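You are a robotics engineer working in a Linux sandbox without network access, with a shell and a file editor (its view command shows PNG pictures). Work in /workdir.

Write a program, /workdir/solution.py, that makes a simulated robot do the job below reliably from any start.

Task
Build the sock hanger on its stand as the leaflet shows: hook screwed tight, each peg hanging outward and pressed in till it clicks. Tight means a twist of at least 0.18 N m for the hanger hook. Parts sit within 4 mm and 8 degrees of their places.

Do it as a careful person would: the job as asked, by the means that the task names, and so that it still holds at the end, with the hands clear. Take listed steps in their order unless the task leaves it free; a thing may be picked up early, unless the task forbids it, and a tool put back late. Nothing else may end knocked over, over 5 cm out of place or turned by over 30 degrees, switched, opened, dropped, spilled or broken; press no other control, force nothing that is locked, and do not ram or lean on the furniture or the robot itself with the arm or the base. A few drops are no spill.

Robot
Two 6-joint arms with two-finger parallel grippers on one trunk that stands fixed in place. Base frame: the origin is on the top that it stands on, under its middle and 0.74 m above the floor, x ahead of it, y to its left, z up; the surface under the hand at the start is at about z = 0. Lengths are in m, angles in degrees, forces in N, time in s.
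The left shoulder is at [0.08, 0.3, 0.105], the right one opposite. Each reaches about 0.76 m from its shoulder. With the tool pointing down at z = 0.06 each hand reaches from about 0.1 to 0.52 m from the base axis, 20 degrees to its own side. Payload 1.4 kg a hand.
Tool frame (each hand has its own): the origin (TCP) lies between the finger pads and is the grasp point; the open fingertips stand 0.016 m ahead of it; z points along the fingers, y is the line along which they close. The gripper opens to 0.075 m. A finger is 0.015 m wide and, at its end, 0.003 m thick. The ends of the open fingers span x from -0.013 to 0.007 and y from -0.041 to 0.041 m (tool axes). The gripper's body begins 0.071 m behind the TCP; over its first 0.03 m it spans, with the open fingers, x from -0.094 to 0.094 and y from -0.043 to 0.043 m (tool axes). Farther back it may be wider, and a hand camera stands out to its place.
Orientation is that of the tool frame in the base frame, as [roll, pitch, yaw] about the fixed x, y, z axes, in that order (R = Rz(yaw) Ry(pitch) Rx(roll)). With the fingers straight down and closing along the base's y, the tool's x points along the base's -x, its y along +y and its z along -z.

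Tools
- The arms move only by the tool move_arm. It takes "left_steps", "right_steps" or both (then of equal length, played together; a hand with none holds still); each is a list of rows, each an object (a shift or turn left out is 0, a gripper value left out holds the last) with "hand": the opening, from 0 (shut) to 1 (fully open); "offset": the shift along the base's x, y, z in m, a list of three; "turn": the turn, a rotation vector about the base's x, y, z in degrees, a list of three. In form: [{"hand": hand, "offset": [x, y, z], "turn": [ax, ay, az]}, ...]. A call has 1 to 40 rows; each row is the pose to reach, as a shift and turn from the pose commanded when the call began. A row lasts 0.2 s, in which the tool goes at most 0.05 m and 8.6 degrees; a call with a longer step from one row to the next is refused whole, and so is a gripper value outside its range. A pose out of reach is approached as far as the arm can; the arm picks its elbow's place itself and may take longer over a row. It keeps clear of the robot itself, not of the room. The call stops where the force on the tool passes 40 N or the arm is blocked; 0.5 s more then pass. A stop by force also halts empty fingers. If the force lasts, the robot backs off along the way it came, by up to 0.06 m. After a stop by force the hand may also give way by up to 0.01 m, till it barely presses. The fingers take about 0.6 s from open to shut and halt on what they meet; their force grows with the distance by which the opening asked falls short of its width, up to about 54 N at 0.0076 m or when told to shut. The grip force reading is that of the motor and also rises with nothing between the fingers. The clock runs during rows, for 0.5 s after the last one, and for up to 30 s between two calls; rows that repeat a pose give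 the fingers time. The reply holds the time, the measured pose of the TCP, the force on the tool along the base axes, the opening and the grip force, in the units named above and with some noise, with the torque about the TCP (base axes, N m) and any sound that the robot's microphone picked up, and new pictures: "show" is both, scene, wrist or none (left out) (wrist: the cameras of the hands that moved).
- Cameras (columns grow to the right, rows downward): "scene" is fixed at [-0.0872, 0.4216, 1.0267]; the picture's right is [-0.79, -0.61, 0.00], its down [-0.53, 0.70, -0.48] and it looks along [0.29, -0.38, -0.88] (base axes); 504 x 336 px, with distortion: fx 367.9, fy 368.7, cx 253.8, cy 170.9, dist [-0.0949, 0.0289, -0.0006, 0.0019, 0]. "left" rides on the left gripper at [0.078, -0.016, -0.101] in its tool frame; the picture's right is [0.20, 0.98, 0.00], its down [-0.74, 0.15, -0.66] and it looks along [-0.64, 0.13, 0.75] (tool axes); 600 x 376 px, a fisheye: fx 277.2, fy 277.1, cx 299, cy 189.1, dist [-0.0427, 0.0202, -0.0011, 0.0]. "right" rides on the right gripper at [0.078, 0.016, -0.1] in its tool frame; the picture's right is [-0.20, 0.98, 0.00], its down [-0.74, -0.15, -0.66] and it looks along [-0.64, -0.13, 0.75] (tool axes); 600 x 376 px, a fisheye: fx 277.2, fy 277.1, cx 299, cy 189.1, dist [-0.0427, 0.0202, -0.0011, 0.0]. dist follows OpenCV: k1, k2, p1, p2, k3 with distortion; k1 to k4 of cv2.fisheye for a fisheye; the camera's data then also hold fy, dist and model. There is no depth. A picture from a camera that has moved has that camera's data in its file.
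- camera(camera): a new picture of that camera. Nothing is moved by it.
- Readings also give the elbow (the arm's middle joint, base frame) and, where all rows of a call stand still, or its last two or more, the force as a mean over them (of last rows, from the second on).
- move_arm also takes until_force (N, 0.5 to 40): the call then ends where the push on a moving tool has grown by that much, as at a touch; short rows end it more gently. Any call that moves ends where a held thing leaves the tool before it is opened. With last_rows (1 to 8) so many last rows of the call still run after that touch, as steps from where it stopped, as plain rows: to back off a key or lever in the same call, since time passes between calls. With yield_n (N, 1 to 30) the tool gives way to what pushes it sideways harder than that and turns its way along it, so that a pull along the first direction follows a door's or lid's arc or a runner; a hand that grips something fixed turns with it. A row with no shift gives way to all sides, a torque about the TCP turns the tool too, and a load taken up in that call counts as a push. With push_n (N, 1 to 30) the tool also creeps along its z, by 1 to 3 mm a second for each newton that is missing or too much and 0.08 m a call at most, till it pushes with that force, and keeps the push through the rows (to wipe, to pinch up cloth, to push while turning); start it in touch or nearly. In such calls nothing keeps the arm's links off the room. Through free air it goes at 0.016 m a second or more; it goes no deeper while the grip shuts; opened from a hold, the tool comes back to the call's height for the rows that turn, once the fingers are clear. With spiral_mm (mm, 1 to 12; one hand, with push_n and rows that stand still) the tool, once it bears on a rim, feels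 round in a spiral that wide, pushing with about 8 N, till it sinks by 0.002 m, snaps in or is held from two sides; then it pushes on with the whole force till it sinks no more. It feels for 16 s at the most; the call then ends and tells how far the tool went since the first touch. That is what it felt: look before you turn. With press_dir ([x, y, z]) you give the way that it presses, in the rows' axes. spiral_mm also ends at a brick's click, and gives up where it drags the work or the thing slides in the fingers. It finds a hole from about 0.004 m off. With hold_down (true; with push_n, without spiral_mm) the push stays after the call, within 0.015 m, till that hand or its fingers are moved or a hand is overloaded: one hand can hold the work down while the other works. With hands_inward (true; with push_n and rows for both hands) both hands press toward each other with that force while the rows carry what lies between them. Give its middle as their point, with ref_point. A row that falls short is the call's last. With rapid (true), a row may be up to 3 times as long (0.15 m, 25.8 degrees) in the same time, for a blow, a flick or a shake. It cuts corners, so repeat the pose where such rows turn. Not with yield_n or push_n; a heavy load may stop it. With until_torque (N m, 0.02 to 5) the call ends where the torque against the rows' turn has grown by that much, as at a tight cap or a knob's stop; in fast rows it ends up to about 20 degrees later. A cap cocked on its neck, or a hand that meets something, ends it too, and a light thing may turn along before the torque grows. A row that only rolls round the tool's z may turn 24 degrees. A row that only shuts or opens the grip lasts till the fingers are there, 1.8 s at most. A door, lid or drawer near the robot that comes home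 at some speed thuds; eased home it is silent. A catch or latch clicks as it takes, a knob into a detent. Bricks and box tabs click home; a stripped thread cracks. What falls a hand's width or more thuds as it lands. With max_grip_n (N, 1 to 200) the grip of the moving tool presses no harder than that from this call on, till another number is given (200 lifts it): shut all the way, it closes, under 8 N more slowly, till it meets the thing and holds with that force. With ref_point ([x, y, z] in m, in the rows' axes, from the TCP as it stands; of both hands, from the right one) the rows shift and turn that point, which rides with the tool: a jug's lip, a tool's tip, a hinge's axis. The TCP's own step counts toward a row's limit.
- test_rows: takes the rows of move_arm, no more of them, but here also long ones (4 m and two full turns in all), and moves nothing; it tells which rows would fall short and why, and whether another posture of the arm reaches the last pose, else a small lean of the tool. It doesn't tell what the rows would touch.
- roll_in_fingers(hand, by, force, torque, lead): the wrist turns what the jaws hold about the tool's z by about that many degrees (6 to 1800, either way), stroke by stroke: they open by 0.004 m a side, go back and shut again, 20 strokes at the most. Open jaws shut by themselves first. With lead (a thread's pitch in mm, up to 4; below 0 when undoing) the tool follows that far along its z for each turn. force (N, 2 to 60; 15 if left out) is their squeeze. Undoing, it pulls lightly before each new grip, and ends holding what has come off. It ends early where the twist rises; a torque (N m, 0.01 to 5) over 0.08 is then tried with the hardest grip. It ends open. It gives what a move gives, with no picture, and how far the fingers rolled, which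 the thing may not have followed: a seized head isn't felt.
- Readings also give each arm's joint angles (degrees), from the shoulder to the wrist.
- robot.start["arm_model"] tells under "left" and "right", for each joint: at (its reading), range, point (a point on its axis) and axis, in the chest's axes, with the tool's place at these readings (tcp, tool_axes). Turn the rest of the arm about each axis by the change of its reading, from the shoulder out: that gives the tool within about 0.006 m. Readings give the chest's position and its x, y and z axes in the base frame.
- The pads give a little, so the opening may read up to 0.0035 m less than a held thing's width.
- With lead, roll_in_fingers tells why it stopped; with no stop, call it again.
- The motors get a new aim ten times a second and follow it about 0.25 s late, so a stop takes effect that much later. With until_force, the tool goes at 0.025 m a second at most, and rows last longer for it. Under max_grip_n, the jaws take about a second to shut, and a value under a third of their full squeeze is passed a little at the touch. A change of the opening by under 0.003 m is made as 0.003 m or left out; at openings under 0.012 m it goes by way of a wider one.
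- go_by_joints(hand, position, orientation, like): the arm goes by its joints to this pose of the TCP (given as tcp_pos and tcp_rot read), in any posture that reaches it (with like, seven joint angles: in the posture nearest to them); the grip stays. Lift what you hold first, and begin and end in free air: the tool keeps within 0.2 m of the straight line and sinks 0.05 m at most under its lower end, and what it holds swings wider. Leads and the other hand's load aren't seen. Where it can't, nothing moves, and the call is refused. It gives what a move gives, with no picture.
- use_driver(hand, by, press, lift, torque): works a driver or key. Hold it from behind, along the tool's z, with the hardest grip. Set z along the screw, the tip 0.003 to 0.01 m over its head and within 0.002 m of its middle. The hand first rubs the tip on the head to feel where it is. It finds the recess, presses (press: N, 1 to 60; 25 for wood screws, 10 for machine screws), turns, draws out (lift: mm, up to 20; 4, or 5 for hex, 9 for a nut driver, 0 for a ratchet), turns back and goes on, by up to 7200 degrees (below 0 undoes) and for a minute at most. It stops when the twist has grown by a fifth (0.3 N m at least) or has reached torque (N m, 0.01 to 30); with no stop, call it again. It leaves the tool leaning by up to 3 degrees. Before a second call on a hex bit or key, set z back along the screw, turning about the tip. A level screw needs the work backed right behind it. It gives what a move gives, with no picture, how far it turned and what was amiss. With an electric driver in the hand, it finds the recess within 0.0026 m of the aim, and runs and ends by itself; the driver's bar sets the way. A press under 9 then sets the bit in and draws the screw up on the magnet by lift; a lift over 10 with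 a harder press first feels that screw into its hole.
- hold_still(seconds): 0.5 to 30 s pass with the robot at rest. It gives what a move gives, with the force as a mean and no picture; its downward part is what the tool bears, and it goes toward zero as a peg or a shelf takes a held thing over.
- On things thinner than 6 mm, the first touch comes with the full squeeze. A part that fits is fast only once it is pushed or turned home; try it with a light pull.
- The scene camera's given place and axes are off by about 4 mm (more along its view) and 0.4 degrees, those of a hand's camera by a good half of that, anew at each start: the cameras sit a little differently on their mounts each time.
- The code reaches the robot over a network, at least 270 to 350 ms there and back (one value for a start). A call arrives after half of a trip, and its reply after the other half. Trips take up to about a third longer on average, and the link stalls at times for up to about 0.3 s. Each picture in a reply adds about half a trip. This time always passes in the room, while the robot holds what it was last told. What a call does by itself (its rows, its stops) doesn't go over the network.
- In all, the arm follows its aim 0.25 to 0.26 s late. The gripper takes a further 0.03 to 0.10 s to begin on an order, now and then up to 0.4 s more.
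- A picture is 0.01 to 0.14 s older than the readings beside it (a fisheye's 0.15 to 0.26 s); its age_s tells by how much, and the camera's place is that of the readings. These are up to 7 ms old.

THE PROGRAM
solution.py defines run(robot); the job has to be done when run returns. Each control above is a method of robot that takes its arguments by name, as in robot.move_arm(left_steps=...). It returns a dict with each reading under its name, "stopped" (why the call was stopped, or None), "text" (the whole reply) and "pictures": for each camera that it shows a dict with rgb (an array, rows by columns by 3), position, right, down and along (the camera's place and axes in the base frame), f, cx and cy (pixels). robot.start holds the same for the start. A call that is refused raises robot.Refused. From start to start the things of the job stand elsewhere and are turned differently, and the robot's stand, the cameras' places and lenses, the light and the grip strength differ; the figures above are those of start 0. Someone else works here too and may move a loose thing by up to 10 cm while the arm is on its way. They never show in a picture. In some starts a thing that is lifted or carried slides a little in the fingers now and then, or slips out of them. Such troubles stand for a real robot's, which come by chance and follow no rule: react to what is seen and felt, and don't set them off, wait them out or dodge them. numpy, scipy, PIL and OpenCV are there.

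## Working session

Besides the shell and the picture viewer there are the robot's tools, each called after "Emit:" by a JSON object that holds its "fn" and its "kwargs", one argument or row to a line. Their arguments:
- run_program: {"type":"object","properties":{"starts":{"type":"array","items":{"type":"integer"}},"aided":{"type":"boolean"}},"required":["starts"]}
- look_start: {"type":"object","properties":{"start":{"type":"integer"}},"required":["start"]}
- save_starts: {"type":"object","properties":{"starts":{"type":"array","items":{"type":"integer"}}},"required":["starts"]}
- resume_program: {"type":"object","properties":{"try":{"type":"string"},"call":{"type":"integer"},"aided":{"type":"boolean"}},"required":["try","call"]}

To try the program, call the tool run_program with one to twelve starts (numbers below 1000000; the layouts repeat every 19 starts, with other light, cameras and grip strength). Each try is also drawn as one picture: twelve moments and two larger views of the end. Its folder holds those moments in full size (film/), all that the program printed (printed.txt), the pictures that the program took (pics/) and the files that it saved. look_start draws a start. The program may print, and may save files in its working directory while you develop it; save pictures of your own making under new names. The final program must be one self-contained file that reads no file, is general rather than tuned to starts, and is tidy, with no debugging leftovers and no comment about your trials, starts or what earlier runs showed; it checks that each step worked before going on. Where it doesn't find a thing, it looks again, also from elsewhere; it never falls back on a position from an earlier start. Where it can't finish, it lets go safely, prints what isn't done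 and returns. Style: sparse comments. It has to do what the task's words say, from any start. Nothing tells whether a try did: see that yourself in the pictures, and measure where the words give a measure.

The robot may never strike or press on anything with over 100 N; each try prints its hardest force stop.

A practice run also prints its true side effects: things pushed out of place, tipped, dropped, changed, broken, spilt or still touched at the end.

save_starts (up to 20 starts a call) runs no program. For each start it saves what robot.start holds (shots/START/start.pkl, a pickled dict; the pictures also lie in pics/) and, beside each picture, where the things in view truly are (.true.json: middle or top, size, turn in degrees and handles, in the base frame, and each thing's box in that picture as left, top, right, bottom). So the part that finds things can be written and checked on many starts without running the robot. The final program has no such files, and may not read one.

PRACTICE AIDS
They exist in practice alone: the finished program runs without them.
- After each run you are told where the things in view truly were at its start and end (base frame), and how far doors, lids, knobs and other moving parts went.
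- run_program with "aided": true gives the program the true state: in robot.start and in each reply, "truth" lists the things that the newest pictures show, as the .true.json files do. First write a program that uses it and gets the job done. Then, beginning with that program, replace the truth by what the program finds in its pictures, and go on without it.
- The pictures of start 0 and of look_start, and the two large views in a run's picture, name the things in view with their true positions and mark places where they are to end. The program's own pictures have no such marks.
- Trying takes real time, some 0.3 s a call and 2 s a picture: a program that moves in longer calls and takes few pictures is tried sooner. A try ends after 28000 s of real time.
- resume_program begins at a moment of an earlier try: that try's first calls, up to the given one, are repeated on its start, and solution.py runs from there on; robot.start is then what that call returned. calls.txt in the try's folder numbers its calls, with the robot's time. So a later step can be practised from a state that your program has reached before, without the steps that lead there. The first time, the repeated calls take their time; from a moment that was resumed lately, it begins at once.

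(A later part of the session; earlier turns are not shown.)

Emit:
{"fn": "run_program", "kwargs": {
  "starts": [0],
  "aided": true
}}

```text
start 0: the program ran to its end; ended at 42 s after 20 calls; force stops 0; side effects: none; picture: runs/002_start0/film.png
truly, at the start (base frame, m): hanger hub middle [0.234, -0.458, 0.031], turned -65.0 degrees; hub cover middle [0.383, -0.424, 0.009], turned -115.0 degrees; hanger arm middle [0.144, 0.115, 0.008], turned -81.0 degrees; hanger arm middle [0.218, 0.207, 0.008], turned -100.0 degrees; hanger arm middle [0.342, 0.169, 0.008], turned -70.0 degrees; hanger arm middle [0.405, 0.166, 0.008], turned -101.0 degrees; hanger arm middle [0.198, 0.368, 0.008], turned -78.0 degrees; hanger arm middle [0.281, 0.329, 0.008], turned -69.0 degrees; hanger arm middle [0.385, 0.335, 0.008], turned -87.0 degrees; hanger arm middle [0.495, 0.372, 0.008], turned -112.0 degrees; hanger hook middle [0.448, -0.275, 0.054], turned -89.0 degrees; sock peg middle [0.218, -0.234, 0.042], turned -89.0 degrees; sock peg middle [0.268, -0.233, 0.042], turned -89.0 degrees; sock peg middle [0.318, -0.232, 0.042], turned -89.0 degrees; sock peg middle [0.368, -0.231, 0.042], turned -89.0 degrees; sock peg middle [0.219, -0.306, 0.042], turned -89.0 degrees
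truly, at the end (base frame, m): hanger hub middle [0.234, -0.458, 0.031], turned -65.0 degrees; hub cover middle [0.383, -0.424, 0.009], turned -115.0 degrees; hanger arm middle [0.144, 0.115, 0.008], turned -81.0 degrees; hanger arm middle [0.218, 0.207, 0.008], turned -100.0 degrees; hanger arm middle [0.342, 0.169, 0.008], turned -70.0 degrees; hanger arm middle [0.405, 0.166, 0.008], turned -101.0 degrees; hanger arm middle [0.198, 0.368, 0.008], turned -78.0 degrees; hanger arm middle [0.281, 0.329, 0.008], turned -69.0 degrees; hanger arm middle [0.385, 0.335, 0.008], turned -87.0 degrees; hanger arm middle [0.495, 0.372, 0.008], turned -112.0 degrees; hanger hook middle [0.448, -0.275, 0.054], turned -89.0 degrees; sock peg middle [0.218, -0.234, 0.042], turned -89.0 degrees; sock peg middle [0.268, -0.233, 0.042], turned -89.0 degrees; sock peg middle [0.318, -0.232, 0.042], turned -89.0 degrees; sock peg middle [0.368, -0.231, 0.042], turned -89.0 degrees; sock peg middle [0.219, -0.306, 0.042], turned -89.0 degrees
llow a turn about the tool's z of: [120.0, -120.0]
chest position: [0.0002, -0.0002, 0.1051]
chest axes: [[1.0, 0.0, 0.0], [0.0, 1.0, 0.0], [0.0, 0.0, 1.0]]
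GO right [0.3, -0.27, 0.14]
time: 37.4
left_tcp_pos: [0.3989, 0.3346, 0.1282]
left_tcp_rot: [-180.0, -0.3, 179.8]
left_force: [0.6, 0.1, -0.6]
left_torque: [-0.04, -0.03, 0.0]
left_grip_width: 0.0749
left_finger_force: 0.0
left_joint angles: [-5.1, 25.8, 0.0, 72.2, 82.3, 90.0, -5.3]
left_elbow: [0.1942, 0.312, 0.3429]
right_tcp_pos: [0.3037, -0.2718, 0.1423]
right_tcp_rot: [-179.9, 0.2, -179.7]
right_force: [1.5, -0.3, -0.7]
right_torque: [0.01, -0.02, 0.0]
right_grip_width: 0.0749
right_finger_force: 0.1
right_joint angles: [5.7, 3.6, 0.0, 96.9, 79.3, 90.1, 5.5]
right_elbow: [0.0961, -0.296, 0.3689]
right joints allow a turn about the tool's z of: [120.0, -130.0]
chest position: [0.0002, -0.0002, 0.1051]
chest axes: [[1.0, 0.0, 0.0], [0.0, 1.0, 0.0], [0.0, 0.0, 1.0]]
GO right [0.22, -0.27, 0.12]
time: 39.1
left_tcp_pos: [0.399, 0.3345, 0.1282]
left_tcp_rot: [-180.0, -0.3, 179.8]
left_force: [0.2, -0.5, -0.2]
left_torque: [-0.03, 0.0, -0.04]
left_grip_width: 0.0749
left_finger_force: 0.0
left_joint angles: [-5.1, 25.8, 0.0, 72.2, 82.3, 90.0, -5.3]
left_elbow: [0.1942, 0.312, 0.3429]
right_tcp_pos: [0.2193, -0.2687, 0.1205]
right_tcp_rot: [179.9, 9.8, 180.0]
right_force: [2.3, -1.4, 1.0]
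right_torque: [0.0, -0.05, 0.06]
right_grip_width: 0.0749
right_finger_force: 0.1
right_joint angles: [10.1, -23.9, 0.0, 123.5, 70.7, 91.6, 10.0]
right_elbow: [-0.0261, -0.3149, 0.3461]
right joints allow a turn about the tool's z of: [120.0, -140.0]
chest position: [0.0002, -0.0002, 0.1051]
chest axes: [[1.0, 0.0, 0.0], [0.0, 1.0, 0.0], [0.0, 0.0, 1.0]]
GO right [0.44, -0.27, 0.135]
time: 41.9
left_tcp_pos: [0.399, 0.3345, 0.1283]
left_tcp_rot: [-180.0, -0.3, 179.8]
left_force: [0.5, -0.2, -0.5]
left_torque: [-0.02, 0.02, 0.02]
left_grip_width: 0.0749
left_finger_force: 0.0
left_joint angles: [-5.1, 25.8, 0.0, 72.2, 82.3, 90.0, -5.3]
left_elbow: [0.1942, 0.312, 0.3429]
right_tcp_pos: [0.4364, -0.2691, 0.134]
right_tcp_rot: [179.7, 20.2, 179.7]
right_force: [-2.4, 0.2, -1.1]
right_torque: [0.04, 0.02, -0.03]
right_grip_width: 0.0749
right_finger_force: 0.0
right_joint angles: [4.8, 14.1, 0.0, 86.5, 59.2, 91.5, 4.8]
right_elbow: [0.1439, -0.293, 0.361]
right joints allow a turn about the tool's z of: [110.0, -130.0]
chest position: [0.0002, -0.0002, 0.1051]
chest axes: [[1.0, 0.0, 0.0], [0.0, 1.0, 0.0], [0.0, 0.0, 1.0]]
```

```bash
cd /workdir; ls runs/002_start0 runs/002_start0/*/ ; head -c 1500 runs/002_start0/printed.txt; cat runs/002_start0/calls.txt | cut -c1-200; grep -E "GO|stop|tcp_pos" runs/002_start0/printed.txt
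```

```text
runs/002_start0:
calls.txt
film
film.png
pics
printed.txt
solution.py

runs/002_start0/film/:
00_0s.png
01_7s.png
02_7s.png
03_13s.png
04_19s.png
05_23s.png
06_23s.png
07_29s.png
08_35s.png
09_42s.png
10_42s.png
11_42s.png

runs/002_start0/pics/:
000_left.json
000_left.png
000_right.json
000_right.png
000_scene.json
000_scene.png
002_left.json
002_left.png
003_left.json
003_left.png
005_left.json
005_left.png
006_left.json
006_left.png
007_left.json
007_left.png
008_left.json
008_left.png
010_left.json
010_left.png
011_left.json
011_left.png
012_left.json
012_left.png
014_left.json
014_left.png
014_scene.json
014_scene.png
015_left.json
015_left.png
017_right.json
017_right.png
019_right.json
019_right.png
020_right.json
020_right.png
023_right.json
023_right.png
024_right.json
024_right.png
025_right.json
025_right.png
025_scene.json
025_scene.png
/workdir/runs/002_start0 ['.link', 'solution.py', 'printed.txt', 'pics'] ['Refused', '__class__', '__delattr__', '__dict__', '__dir__', '__doc__', '__eq__', '__firstlineno__', '__format__', '__ge__', '__getattr__', '__getattribute__', '__getstate__', '__gt__', '__hash__', '__init__', '__init_subclass__', '__le__', '__lt__', '__module__', '__ne__', '__new__', '__reduce__', '__reduce_ex__', '__repr__', '__setattr__', '__sizeof__', '__static_attributes__', '__str__', '__subclasshook__', '__weakref__', '_answer', '_n', 'start']
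GO left [0.38, 0.3, 0.24]
time: 2.3
left_tcp_pos: [0.3802, 0.2997, 0.2396]
left_tcp_rot: [-179.8, 44.9, 180.0]
left_force: [1.7, -0.1, 1.0]
left_torque: [0.01, 0.03, -0.02]
left_grip_width: 0.0749
left_finger_force: 0.0
left_joint angles: [0.0, -16.7, 0.0, 101.3, 50.6, 89.8, 0.0]
left_elbow: [0.004, 0.3, 0.3579]
right_tcp_pos: [0.3978, -0.297, 0.1209]
right_tcp_rot: [179.8, -1.7, 179.9]
right_force: [-0.6, 0.6, 0.5]
right_torque: [0.02, 0.0, -0.01]
right_grip_width: 0.0749
right_finger_force: 0.0
right_joint angles: [0.4, 26.4, 0.0, 73.2, 82.1, 89.8, 0.4]
right_elbow: [0.197, -0.299, 0.342]
left joints allow a turn about the tool's z of: [120.0, -120.0]
chest position: [0.0002, -0.0002, 0.1051]
chest axes: [[1.0, 0.0, 0.0], [0.0, 1.0, 0.0], [0.0, 0.0, 1.0]]
GO left [0.5, 0.12, 0.24]
time: 4.9
left_tcp_pos: [0.4967, 0.1221, 0.24]
left_tcp_rot: [179.9, 55.0, 179.8]
left_force: [-2.2, 1.8, -1.0]
left_torque: [0.0, -0.01, -0.02]
left_grip_width: 0.0749
left_fi1 2.3 s move_arm
2 4.9 s move_arm
3 6.7 s move_arm
4 8.6 s move_arm
5 10.0 s move_arm
6 11.2 s move_arm
7 13.3 s move_arm
8 15.4 s move_arm
9 17.9 s move_arm
10 19.5 s move_arm
11 22.9 s move_arm
12 25.2 s move_arm
13 26.9 s move_arm
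14 29.1 s move_arm
15 31.3 s move_arm
16 33.4 s move_arm
17 35.2 s move_arm
18 37.4 s move_arm
19 39.1 s move_arm
20 41.9 s move_arm
GO left [0.38, 0.3, 0.24]
left_tcp_pos: [0.3802, 0.2997, 0.2396]
right_tcp_pos: [0.3978, -0.297, 0.1209]
GO left [0.5, 0.12, 0.24]
left_tcp_pos: [0.4967, 0.1221, 0.24]
right_tcp_pos: [0.3978, -0.297, 0.1209]
GO left [0.53, 0.1, 0.3]
left_tcp_pos: [0.5319, 0.0991, 0.2987]
right_tcp_pos: [0.3978, -0.297, 0.1209]
GO left [0.53, -0.0, 0.3]
left_tcp_pos: [0.5308, 0.0001, 0.3028]
right_tcp_pos: [0.3978, -0.2971, 0.1209]
GO left [0.52, -0.1, 0.3]
left_tcp_pos: [0.5264, -0.033, 0.3033]
right_tcp_pos: [0.3978, -0.297, 0.1209]
GO left [0.51, -0.1, 0.21]
left_tcp_pos: [0.5257, -0.0381, 0.2901]
right_tcp_pos: [0.3978, -0.297, 0.1209]
GO left [0.51, -0.0, 0.21]
left_tcp_pos: [0.5111, -0.0022, 0.2083]
right_tcp_pos: [0.3978, -0.2971, 0.1209]
GO left [0.51, 0.1, 0.21]
left_tcp_pos: [0.5096, 0.1027, 0.2113]
right_tcp_pos: [0.3978, -0.2971, 0.1209]
GO left [0.42, 0.02, 0.2]
left_tcp_pos: [0.4194, 0.0198, 0.2027]
right_tcp_pos: [0.3978, -0.2971, 0.1209]
GO left [0.4, 0.0, 0.17]
left_tcp_pos: [0.3987, -0.0014, 0.1703]
right_tcp_pos: [0.3978, -0.297, 0.1209]
GO left [0.36, 0.3, 0.16]
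left_tcp_pos: [0.3615, 0.2982, 0.1589]
right_tcp_pos: [0.3978, -0.297, 0.1209]
GO left [0.4, 0.335, 0.05]
left_tcp_pos: [0.3983, 0.3376, 0.0494]
right_tcp_pos: [0.3978, -0.2971, 0.1209]
GO left [0.4, 0.335, 0.13]
left_tcp_pos: [0.3988, 0.3345, 0.1279]
right_tcp_pos: [0.3978, -0.2971, 0.1209]
GO right [0.3, -0.42, 0.14]
left_tcp_pos: [0.3989, 0.3344, 0.128]
right_tcp_pos: [0.3012, -0.4197, 0.1404]
GO right [0.27, -0.45, 0.1]
left_tcp_pos: [0.3989, 0.3344, 0.128]
right_tcp_pos: [0.2689, -0.4502, 0.0995]
GO right [0.4, -0.42, 0.06]
left_tcp_pos: [0.3989, 0.3345, 0.1281]
right_tcp_pos: [0.4001, -0.4199, 0.0618]
GO right [0.4, -0.42, 0.14]
left_tcp_pos: [0.3989, 0.3345, 0.1281]
right_tcp_pos: [0.3989, -0.4189, 0.1365]
GO right [0.3, -0.27, 0.14]
left_tcp_pos: [0.3989, 0.3346, 0.1282]
right_tcp_pos: [0.3037, -0.2718, 0.1423]
GO right [0.22, -0.27, 0.12]
left_tcp_pos: [0.399, 0.3345, 0.1282]
right_tcp_pos: [0.2193, -0.2687, 0.1205]
GO right [0.44, -0.27, 0.135]
left_tcp_pos: [0.399, 0.3345, 0.1283]
right_tcp_pos: [0.4364, -0.2691, 0.134]
```

View /workdir/runs/002_start0/film.png

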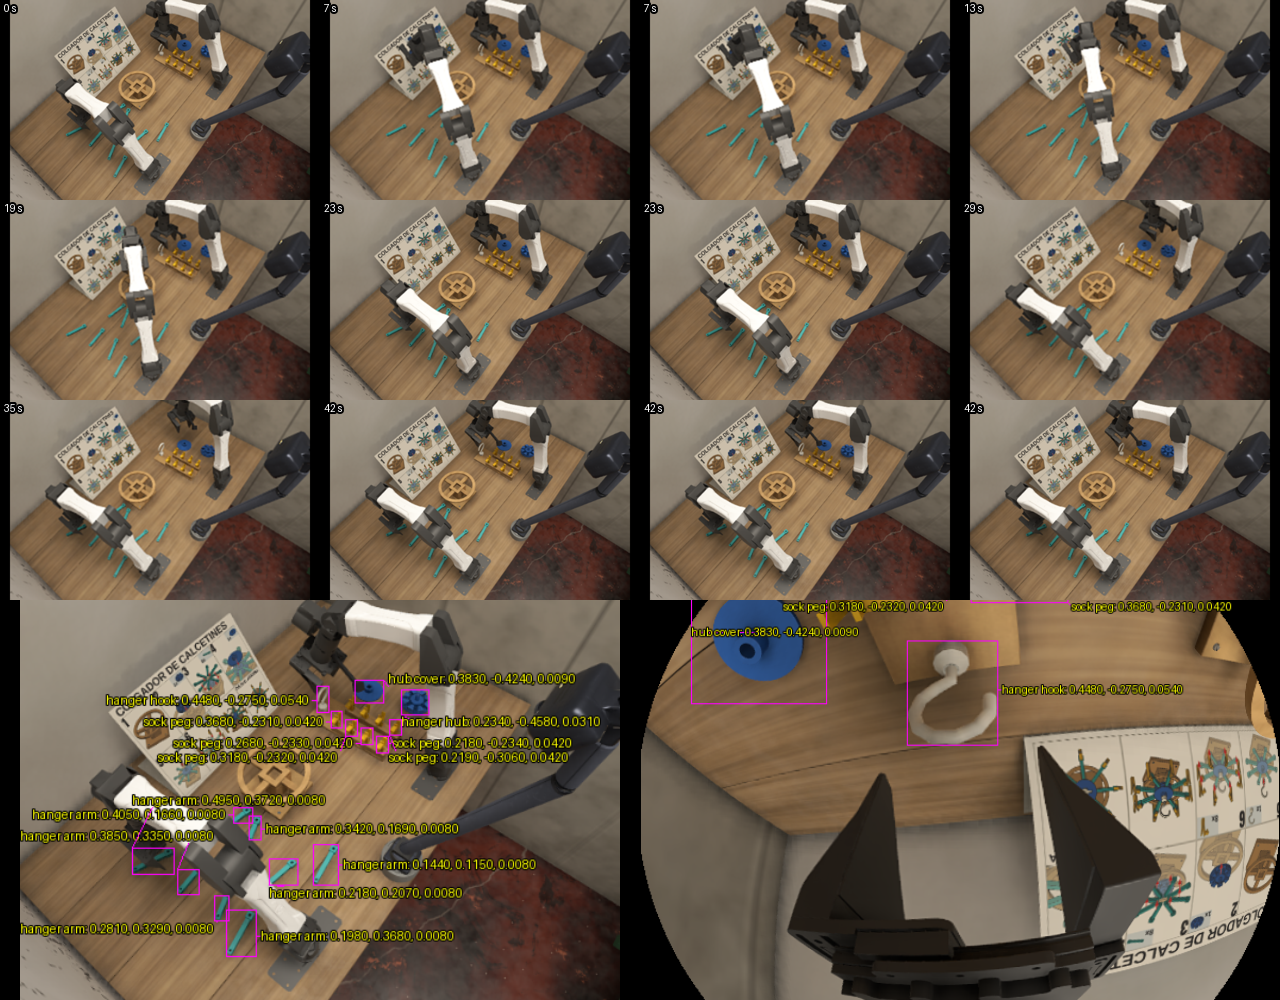

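```bash
cd /workdir; cat > mont.py <<'EOF'
import sys,cv2,numpy as np,os
# usage: mont.py out cols scale rot files...
out,cols,sc,rot=sys.argv[1],int(sys.argv[2]),float(sys.argv[3]),int(sys.argv[4])
ims=[]
for f in sys.argv[5:]:
    crop=None
    if '@' in f: f,c=f.split('@'); crop=list(map(int,c.split(',')))
    im=cv2.imread(f)
    if crop: im=im[crop[1]:crop[3],crop[0]:crop[2]]
    if rot and 'scene' not in f: im=im[::-1,::-1]
    im=cv2.resize(im,None,fx=sc,fy=sc,interpolation=cv2.INTER_CUBIC if sc>=1 else cv2.INTER_AREA)
    cv2.putText(im,os.path.basename(f)[:-4],(4,14),0,0.5,(0,255,255),1); ims.append(im)
H=max(i.shape[0] for i in ims);W=max(i.shape[1] for i in ims)
ims=[cv2.copyMakeBorder(i,0,H-i.shape[0],0,W-i.shape[1],0) for i in ims]
while len(ims)%cols: ims.append(ims[0]*0)
cv2.imwrite(out,np.vstack([np.hstack(ims[r:r+cols]) for r in range(0,len(ims),cols)]))
EOF
P=runs/002_start0/pics; python3 mont.py v/a.png 2 1.4 1 $P/002_left.png $P/003_left.png $P/005_left.png $P/007_left.png $P/008_left.png $P/010_left.png;  python3 mont.py v/b.png 2 1.4 1 $P/011_left.png $P/012_left.png $P/014_left.png $P/015_left.png; python3 mont.py v/c.png 2 1.4 1 $P/0{17,19,20,23,24,25}_right.png
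```

```text
(no output)
```

View /workdir/v/a.png

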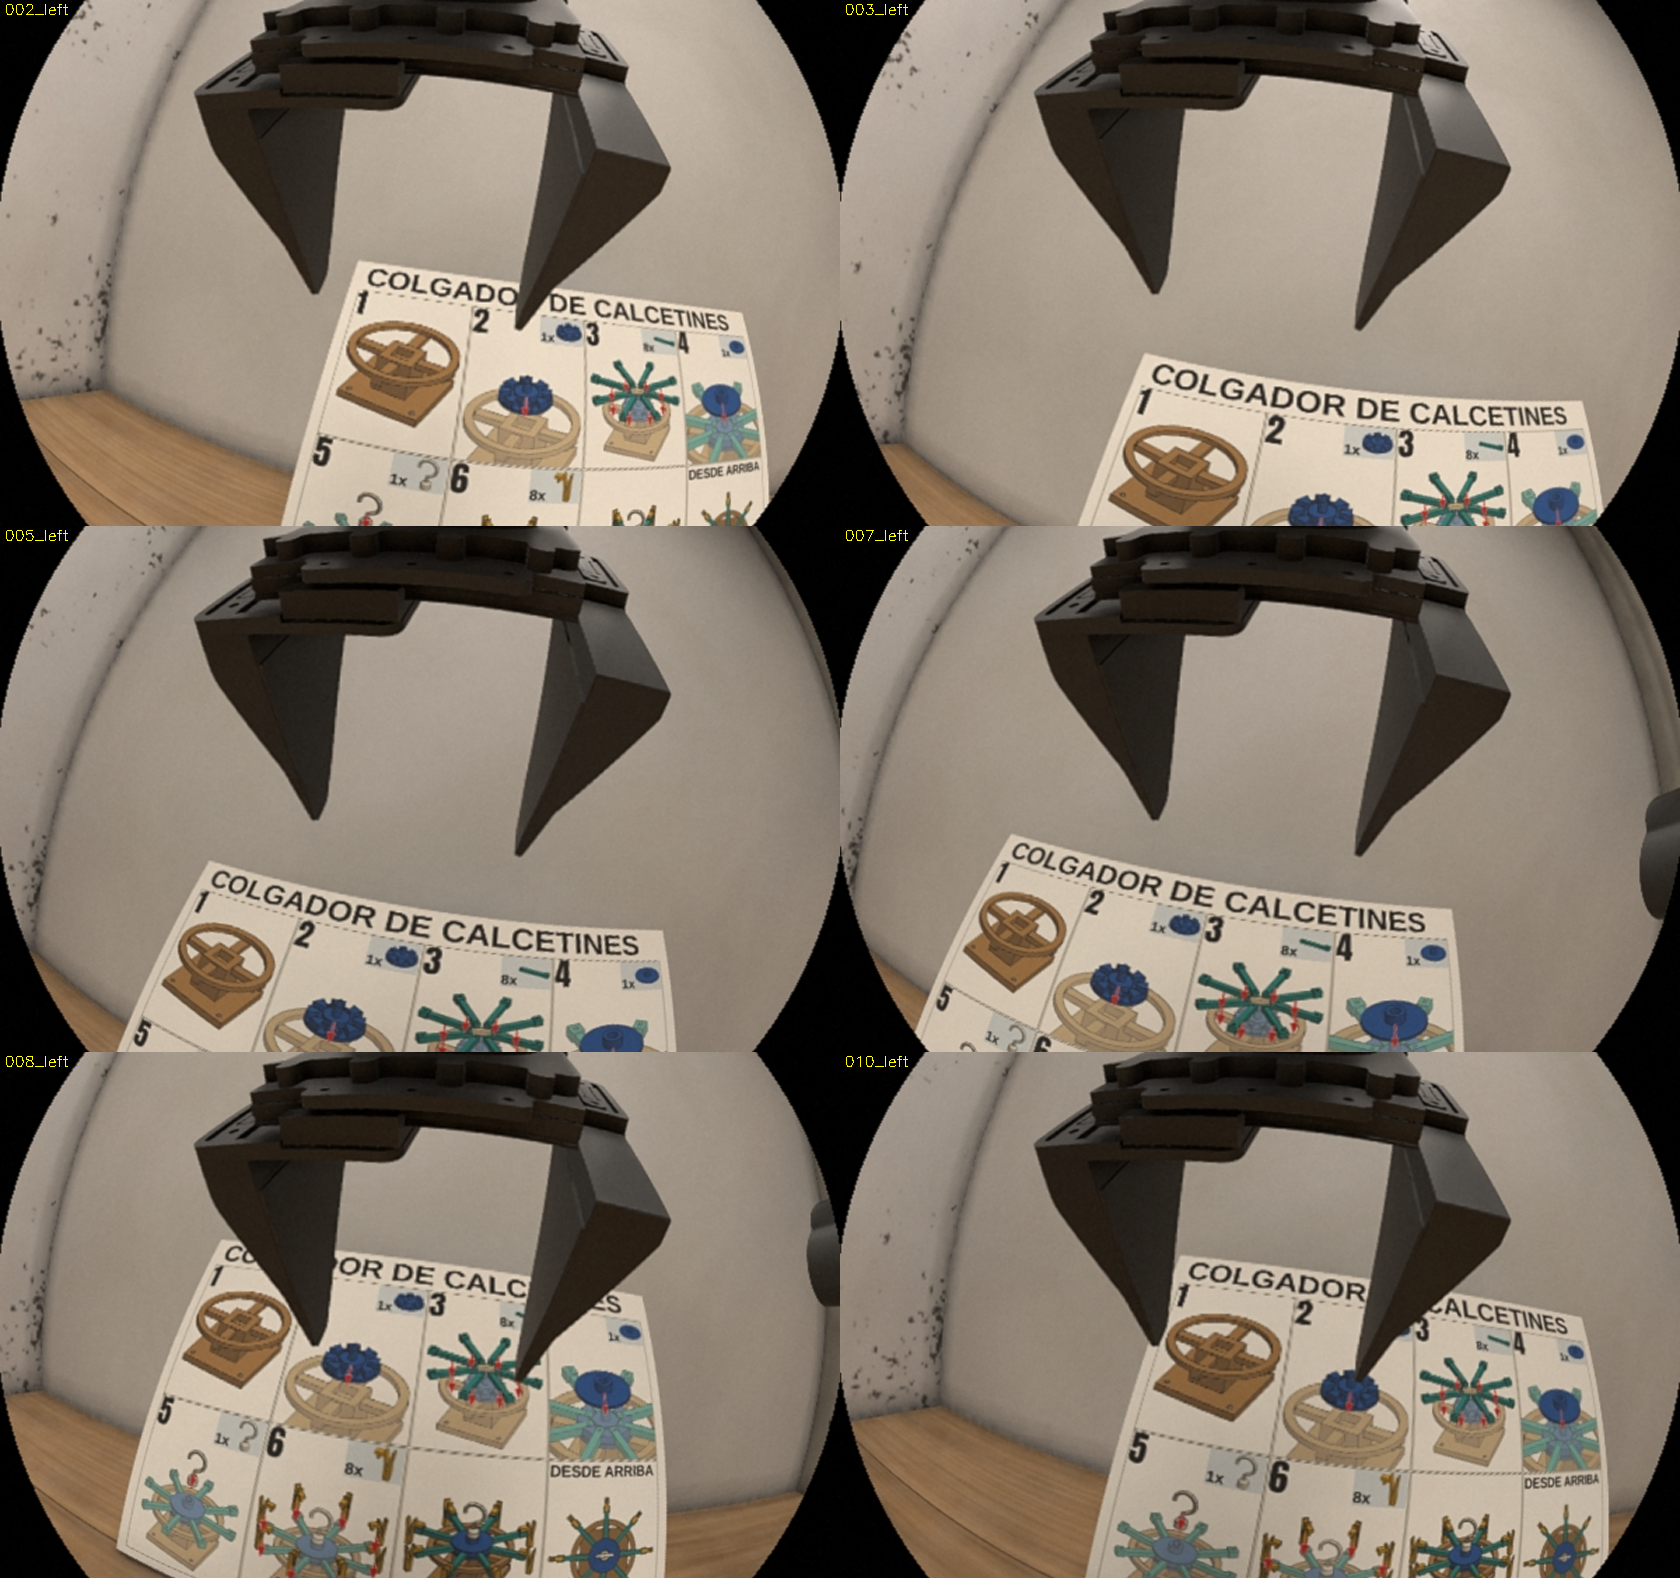

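View /workdir/v/b.png

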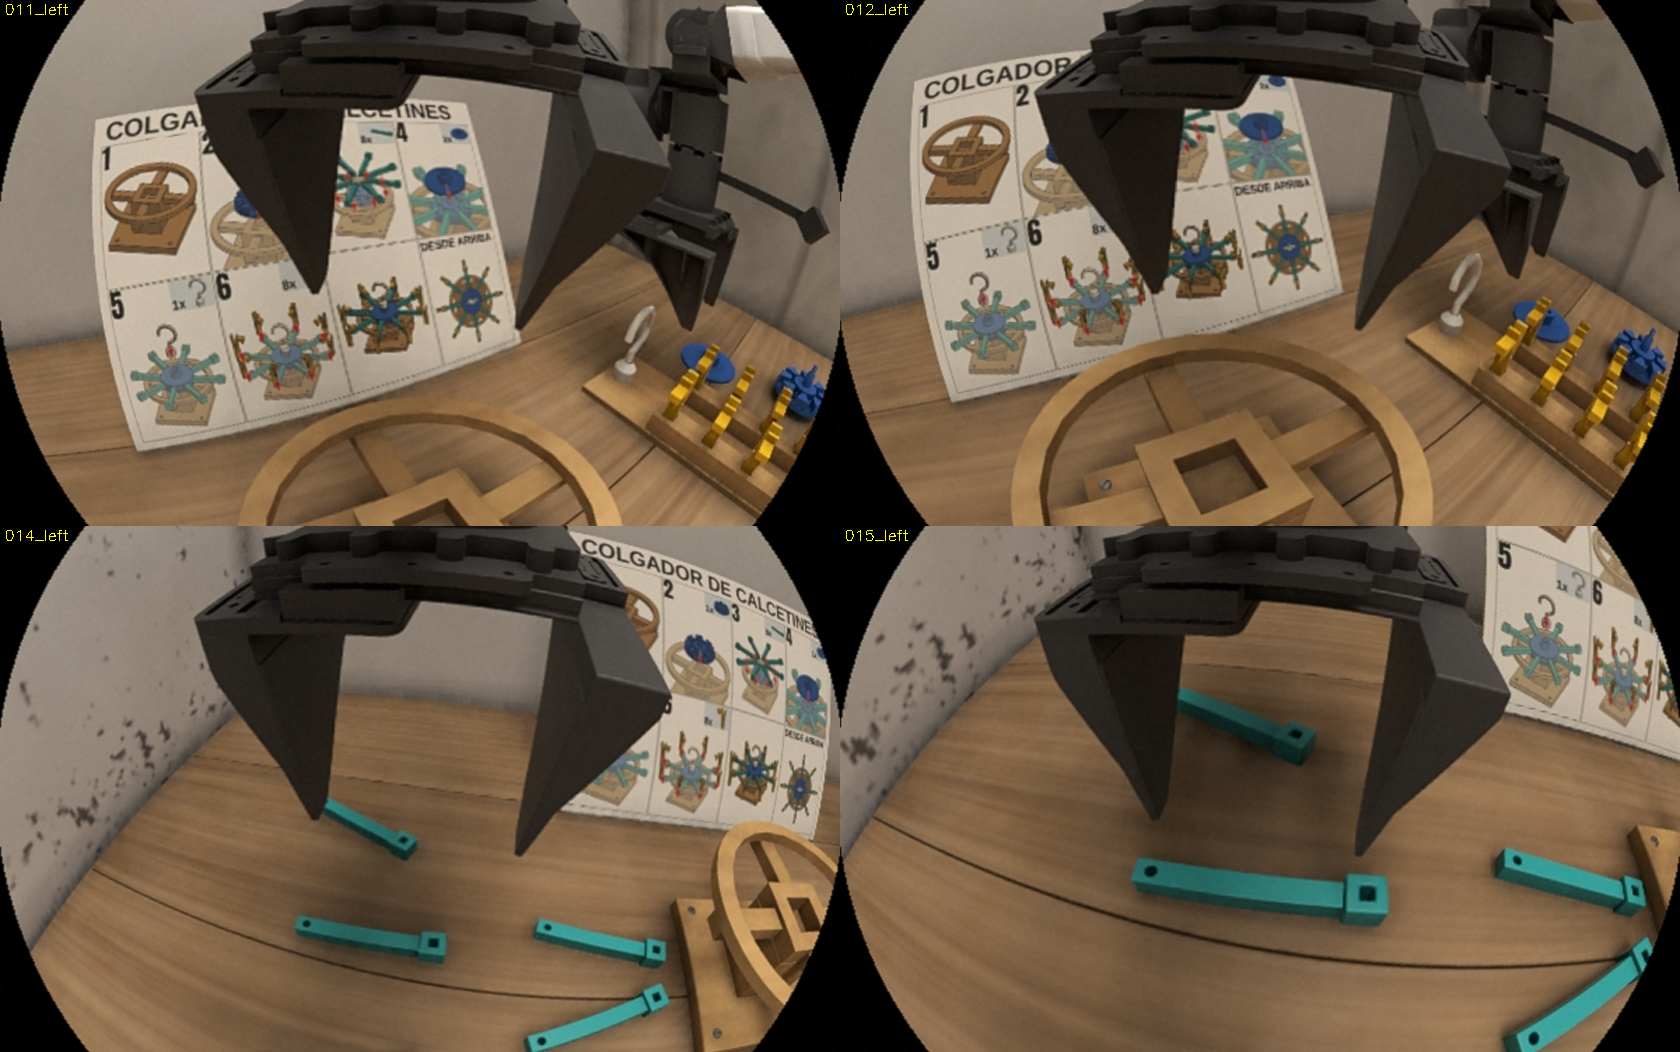

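View /workdir/v/c.png

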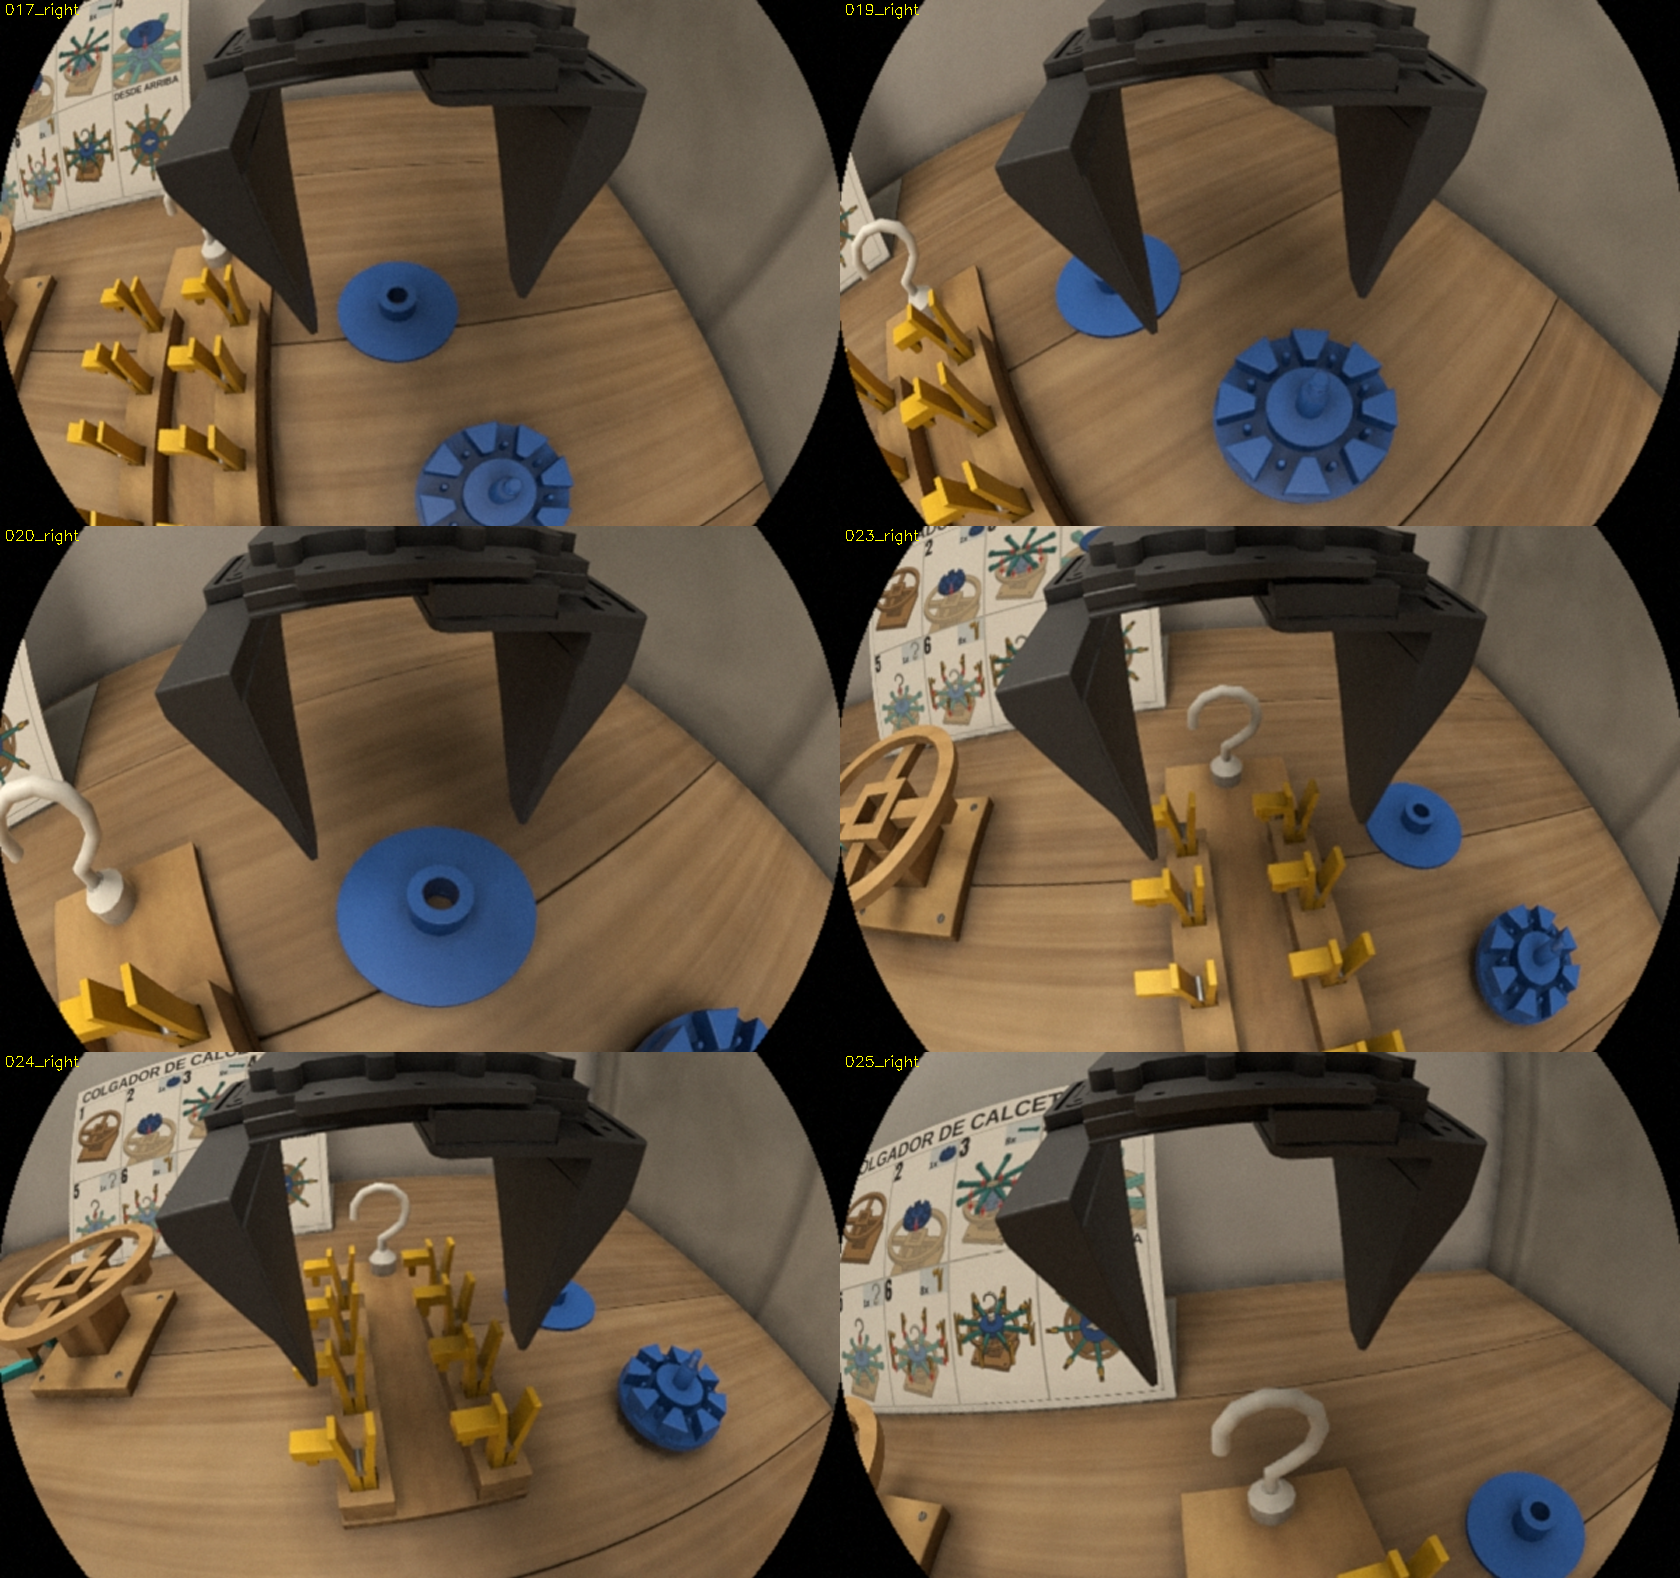

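```bash
cd /workdir; cat > solution.py <<'EOF'
import numpy as np, pickle, os
from scipy.spatial.transform import Rotation as Rot
def rv(a): return Rot.from_rotvec(a).as_matrix()
def rpy(a): return Rot.from_euler('xyz',a,degrees=True).as_matrix()
def tool(yaw,tilt,side=0):
    return rv([0,0,np.radians(yaw)])@rv([0,-np.radians(tilt),0])@rv([np.radians(side),0,0])@np.diag([-1.,1,-1])
def run(robot):
    S={'r':robot.start}; LOG=[]
    print(robot.start['truth'][:2])
    def go(h,p,R,show='wrist',hand=None):
        r=S['r']; d=np.array(p)-r[h+'_tcp_pos']; w=Rot.from_matrix(R@rpy(r[h+'_tcp_rot']).T).as_rotvec(degrees=True)
        n=int(max(np.linalg.norm(d)/0.03,np.linalg.norm(w)/7))+1
        rows=[dict(offset=list(d*(i+1)/n),turn=list(w*(i+1)/n)) for i in range(n)]
        if hand is not None:
            for x in rows: x['hand']=hand
        rows+=[rows[-1]]*2
        S['r']=r=robot.move_arm(**{h+'_steps':rows},show=show)
        LOG.append((h,r))
        print('GO',h,p,r[h+'_tcp_pos'],r['stopped'])
    go('left',[0.38,0.3,0.2],tool(0,25),'none')
    go('left',[0.53,0.10,0.17],tool(0,30))
    go('left',[0.565,0.05,0.13],tool(-10,35))
    go('left',[0.56,-0.02,0.13],tool(-25,40))
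    go('left',[0.55,-0.04,0.17],tool(-25,45))
    go('left',[0.44,0.0,0.15],tool(-40,20))
    go('left',[0.40,0.01,0.125],tool(-40,10))
    go('left',[0.37,0.05,0.125],tool(-40,5))
    go('left',[0.38,0.03,0.125],tool(-100,5))
    go('left',[0.40,0.05,0.125],tool(10,5))
    go('left',[0.33,0.1,0.12],tool(-40,15))
    go('left',[0.27,0.12,0.07],tool(-45,35))
    go('left',[0.27,0.10,0.14],tool(-45,20),'none')
    go('left',[0.22,-0.05,0.12],tool(-60,25),'none')
    go('left',[0.25,-0.17,0.11],tool(-60,35))
    go('left',[0.26,-0.21,0.105],tool(-65,50))
    go('left',[0.27,0.10,0.16],tool(-45,20),'none')
    go('left',[0.3,0.3,0.12],tool(0,0),'none')
    go('left',[0.40,0.335,0.03],tool(0,0))
    go('left',[0.43,0.335,0.04],tool(0,0))
    go('left',[0.40,0.32,0.05],tool(-87,0),'none')
    go('left',[0.385,0.30,0.025],tool(-87,0))
    go('left',[0.385,0.34,0.05],tool(0,0),'none')
    go('left',[0.385,0.37,0.05],tool(93,0))
    go('left',[0.385,0.37,0.025],tool(93,0))
    go('left',[0.385,0.35,0.05],tool(0,30))
    go('left',[0.385,0.34,0.13],tool(0,0),'none')
    go('right',[0.3,-0.42,0.14],tool(-40,0),'none')
    go('right',[0.27,-0.49,0.085],tool(-40,0))
    go('right',[0.245,-0.468,0.085],tool(-40,0))
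    go('right',[0.26,-0.48,0.09],tool(-40,25))
    go('right',[0.27,-0.49,0.09],tool(-40,50))
    go('right',[0.26,-0.458,0.09],tool(0,20))
    go('right',[0.234,-0.49,0.09],tool(-90,20))
    go('right',[0.234,-0.49,0.14],tool(-30,20),'none')
    go('right',[0.42,-0.44,0.05],tool(-20,0))
    go('right',[0.42,-0.44,0.05],tool(-20,40))
    go('right',[0.40,-0.42,0.14],tool(-20,10),'none')
    go('right',[0.25,-0.235,0.11],tool(0,0))
    go('right',[0.26,-0.235,0.105],tool(0,30))
    go('right',[0.27,-0.235,0.105],tool(0,50))
    go('right',[0.27,-0.235,0.12],tool(0,10),'none')
    go('right',[0.268,-0.25,0.10],tool(-89,0))
    go('right',[0.268,-0.25,0.10],tool(-89,25))
    go('right',[0.27,-0.235,0.12],tool(0,0),'none')
    go('right',[0.268,-0.22,0.10],tool(91,0))
    go('right',[0.30,-0.27,0.15],tool(0,10),'none')
    go('right',[0.49,-0.275,0.125],tool(0,20))
    go('right',[0.52,-0.275,0.125],tool(0,45))
    go('right',[0.52,-0.275,0.19],tool(0,45),'none')
    go('right',[0.40,-0.1,0.19],tool(30,25),'none')
    go('right',[0.40,0.02,0.13],tool(45,10))
    go('right',[0.42,0.04,0.14],tool(45,35))
    pickle.dump(LOG,open('log.pkl','wb'))
EOF
```

```text
(no output)
```

Emit:
{"fn": "run_program", "kwargs": {
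  "starts": [0],
  "aided": true
}}

```text
start 0: the program ran to its end; ended at 140 s after 53 calls; force stops 0; side effects: none; picture: runs/003_start0/film.png
truly, at the start (base frame, m): hanger hub middle [0.234, -0.458, 0.031], turned -65.0 degrees; hub cover middle [0.383, -0.424, 0.009], turned -115.0 degrees; hanger arm middle [0.144, 0.115, 0.008], turned -81.0 degrees; hanger arm middle [0.218, 0.207, 0.008], turned -100.0 degrees; hanger arm middle [0.342, 0.169, 0.008], turned -70.0 degrees; hanger arm middle [0.405, 0.166, 0.008], turned -101.0 degrees; hanger arm middle [0.198, 0.368, 0.008], turned -78.0 degrees; hanger arm middle [0.281, 0.329, 0.008], turned -69.0 degrees; hanger arm middle [0.385, 0.335, 0.008], turned -87.0 degrees; hanger arm middle [0.495, 0.372, 0.008], turned -112.0 degrees; hanger hook middle [0.448, -0.275, 0.054], turned -89.0 degrees; sock peg middle [0.218, -0.234, 0.042], turned -89.0 degrees; sock peg middle [0.268, -0.233, 0.042], turned -89.0 degrees; sock peg middle [0.318, -0.232, 0.042], turned -89.0 degrees; sock peg middle [0.368, -0.231, 0.042], turned -89.0 degrees; sock peg middle [0.219, -0.306, 0.042], turned -89.0 degrees
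truly, at the end (base frame, m): hub cover middle [0.383, -0.424, 0.009], turned -115.0 degrees; hanger arm middle [0.144, 0.115, 0.008], turned -81.0 degrees; hanger arm middle [0.218, 0.207, 0.008], turned -100.0 degrees; hanger arm middle [0.342, 0.169, 0.008], turned -70.0 degrees; hanger arm middle [0.405, 0.166, 0.008], turned -101.0 degrees; hanger arm middle [0.198, 0.368, 0.008], turned -78.0 degrees; hanger arm middle [0.281, 0.329, 0.008], turned -69.0 degrees; hanger arm middle [0.385, 0.335, 0.008], turned -87.0 degrees; hanger arm middle [0.495, 0.372, 0.008], turned -112.0 degrees; hanger hook middle [0.448, -0.275, 0.054], turned -89.0 degrees; sock peg middle [0.218, -0.234, 0.042], turned -89.0 degrees; sock peg middle [0.268, -0.233, 0.042], turned -89.0 degrees; sock peg middle [0.318, -0.232, 0.042], turned -89.0 degrees; sock peg middle [0.368, -0.231, 0.042], turned -89.0 degrees; sock peg middle [0.219, -0.306, 0.042], turned -89.0 degrees; sock peg middle [0.269, -0.305, 0.042], turned -89.0 degrees
3319, 0.1002, 0.1194] None
GO left [0.27, 0.12, 0.07] [0.2694, 0.1185, 0.072] None
GO left [0.27, 0.1, 0.14] [0.266, 0.1016, 0.1382] None
GO left [0.22, -0.05, 0.12] [0.223, -0.0485, 0.1212] None
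GO left [0.25, -0.17, 0.11] [0.2494, -0.17, 0.1089] None
GO left [0.26, -0.21, 0.105] [0.2604, -0.2108, 0.1041] None
GO left [0.27, 0.1, 0.16] [0.2706, 0.0989, 0.1591] None
GO left [0.3, 0.3, 0.12] [0.2999, 0.3012, 0.1236] None
GO left [0.4, 0.335, 0.03] [0.398, 0.3348, 0.0313] None
GO left [0.43, 0.335, 0.04] [0.4312, 0.3356, 0.0383] None
GO left [0.4, 0.32, 0.05] [0.4005, 0.3194, 0.0482] None
GO left [0.385, 0.3, 0.025] [0.385, 0.2998, 0.0252] None
GO left [0.385, 0.34, 0.05] [0.3852, 0.3387, 0.0504] None
GO left [0.385, 0.37, 0.05] [0.3864, 0.3708, 0.0491] None
GO left [0.385, 0.37, 0.025] [0.3864, 0.3703, 0.0279] None
GO left [0.385, 0.35, 0.05] [0.3824, 0.3513, 0.0473] None
GO left [0.385, 0.34, 0.13] [0.3834, 0.338, 0.1302] None
GO right [0.3, -0.42, 0.14] [0.3014, -0.4202, 0.1391] None
GO right [0.27, -0.49, 0.085] [0.2689, -0.4894, 0.0885] None
GO right [0.245, -0.468, 0.085] [0.2447, -0.4683, 0.0825] None
GO right [0.26, -0.48, 0.09] [0.261, -0.4808, 0.0904] None
GO right [0.27, -0.49, 0.09] [0.2696, -0.4886, 0.0903] None
GO right [0.26, -0.458, 0.09] [0.2582, -0.4583, 0.089] None
GO right [0.234, -0.49, 0.09] [0.2356, -0.4895, 0.0903] None
GO right [0.234, -0.49, 0.14] [0.2336, -0.4905, 0.14] None
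GO right [0.42, -0.44, 0.05] [0.4204, -0.4427, 0.0502] None
GO right [0.42, -0.44, 0.05] [0.4193, -0.438, 0.048] None
GO right [0.4, -0.42, 0.14] [0.3995, -0.421, 0.1426] None
GO right [0.25, -0.235, 0.11] [0.2525, -0.2343, 0.1104] None
GO right [0.26, -0.235, 0.105] [0.2584, -0.2343, 0.1046] None
GO right [0.27, -0.235, 0.105] [0.2697, -0.2348, 0.105] None
GO right [0.27, -0.235, 0.12] [0.2691, -0.2349, 0.1192] None
GO right [0.268, -0.25, 0.1] [0.2691, -0.2506, 0.0991] None
GO right [0.268, -0.25, 0.1] [0.2677, -0.2493, 0.1005] None
GO right [0.27, -0.235, 0.12] [0.2704, -0.2354, 0.1197] None
GO right [0.268, -0.22, 0.1] [0.2687, -0.2202, 0.1014] None
GO right [0.3, -0.27, 0.15] [0.2993, -0.2688, 0.147] None
GO right [0.49, -0.275, 0.125] [0.4908, -0.2754, 0.1267] None
GO right [0.52, -0.275, 0.125] [0.5201, -0.2756, 0.1236] None
GO right [0.52, -0.275, 0.19] [0.5192, -0.2756, 0.1895] None
GO right [0.4, -0.1, 0.19] [0.4007, -0.1016, 0.193] None
GO right [0.4, 0.02, 0.13] [0.3989, 0.0047, 0.1375] None
GO right [0.42, 0.04, 0.14] [0.4203, 0.0393, 0.1369] None
```

```bash
cd /workdir; P=runs/003_start0/pics; ls $P/*.png | xargs -n1 basename | tr '\n' ' '; head -c 600 runs/003_start0/printed.txt; L=($(ls $P/*left.png | tail -n +2)); R=($(ls $P/*right.png | tail -n +2)); python3 mont.py v/a.png 2 1.4 1 ${L[@]:0:4}; python3 mont.py v/b.png 3 1 1 ${L[@]:4:14}; python3 mont.py v/c.png 3 1 1 ${R[@]:0:18}
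```

```text
000_left.png 000_right.png 000_scene.png 002_left.png 003_left.png 005_left.png 006_left.png 007_left.png 009_left.png 010_left.png 011_left.png 013_left.png 014_left.png 016_left.png 020_left.png 021_left.png 025_left.png 026_left.png 029_left.png 032_left.png 034_left.png 035_left.png 039_right.png 041_right.png 042_right.png 043_right.png 045_right.png 046_right.png 049_right.png 051_right.png 053_right.png 055_right.png 056_right.png 059_right.png 060_right.png 063_right.png 066_right.png 068_right.png 072_right.png 073_right.png [{'name': 'hanger hub', 'centre': [0.234, -0.458, 0.031], 'size': [0.088, 0.088, 0.062], 'yaw': -65.0, 'tilt': 0, 'foot_top_z': [0.0, 0.062]}, {'name': 'hub cover', 'centre': [0.383, -0.424, 0.009], 'size': [0.087, 0.087, 0.018], 'yaw': -115.0, 'tilt': 0, 'foot_top_z': [0.0, 0.019]}]
GO left [0.38, 0.3, 0.2] [0.381, 0.2985, 0.1995] None
GO left [0.53, 0.1, 0.17] [0.5269, 0.102, 0.1713] None
GO left [0.565, 0.05, 0.13] [0.5668, 0.0505, 0.1295] None
GO left [0.56, -0.02, 0.13] [0.5596, -0.0208, 0.1293] None
GO left [0.55, -0.04, 0.17] [0.5496, -0.0398, 0.1718] None
GO left [0.44, 0.0, 0.15] [0.4
```

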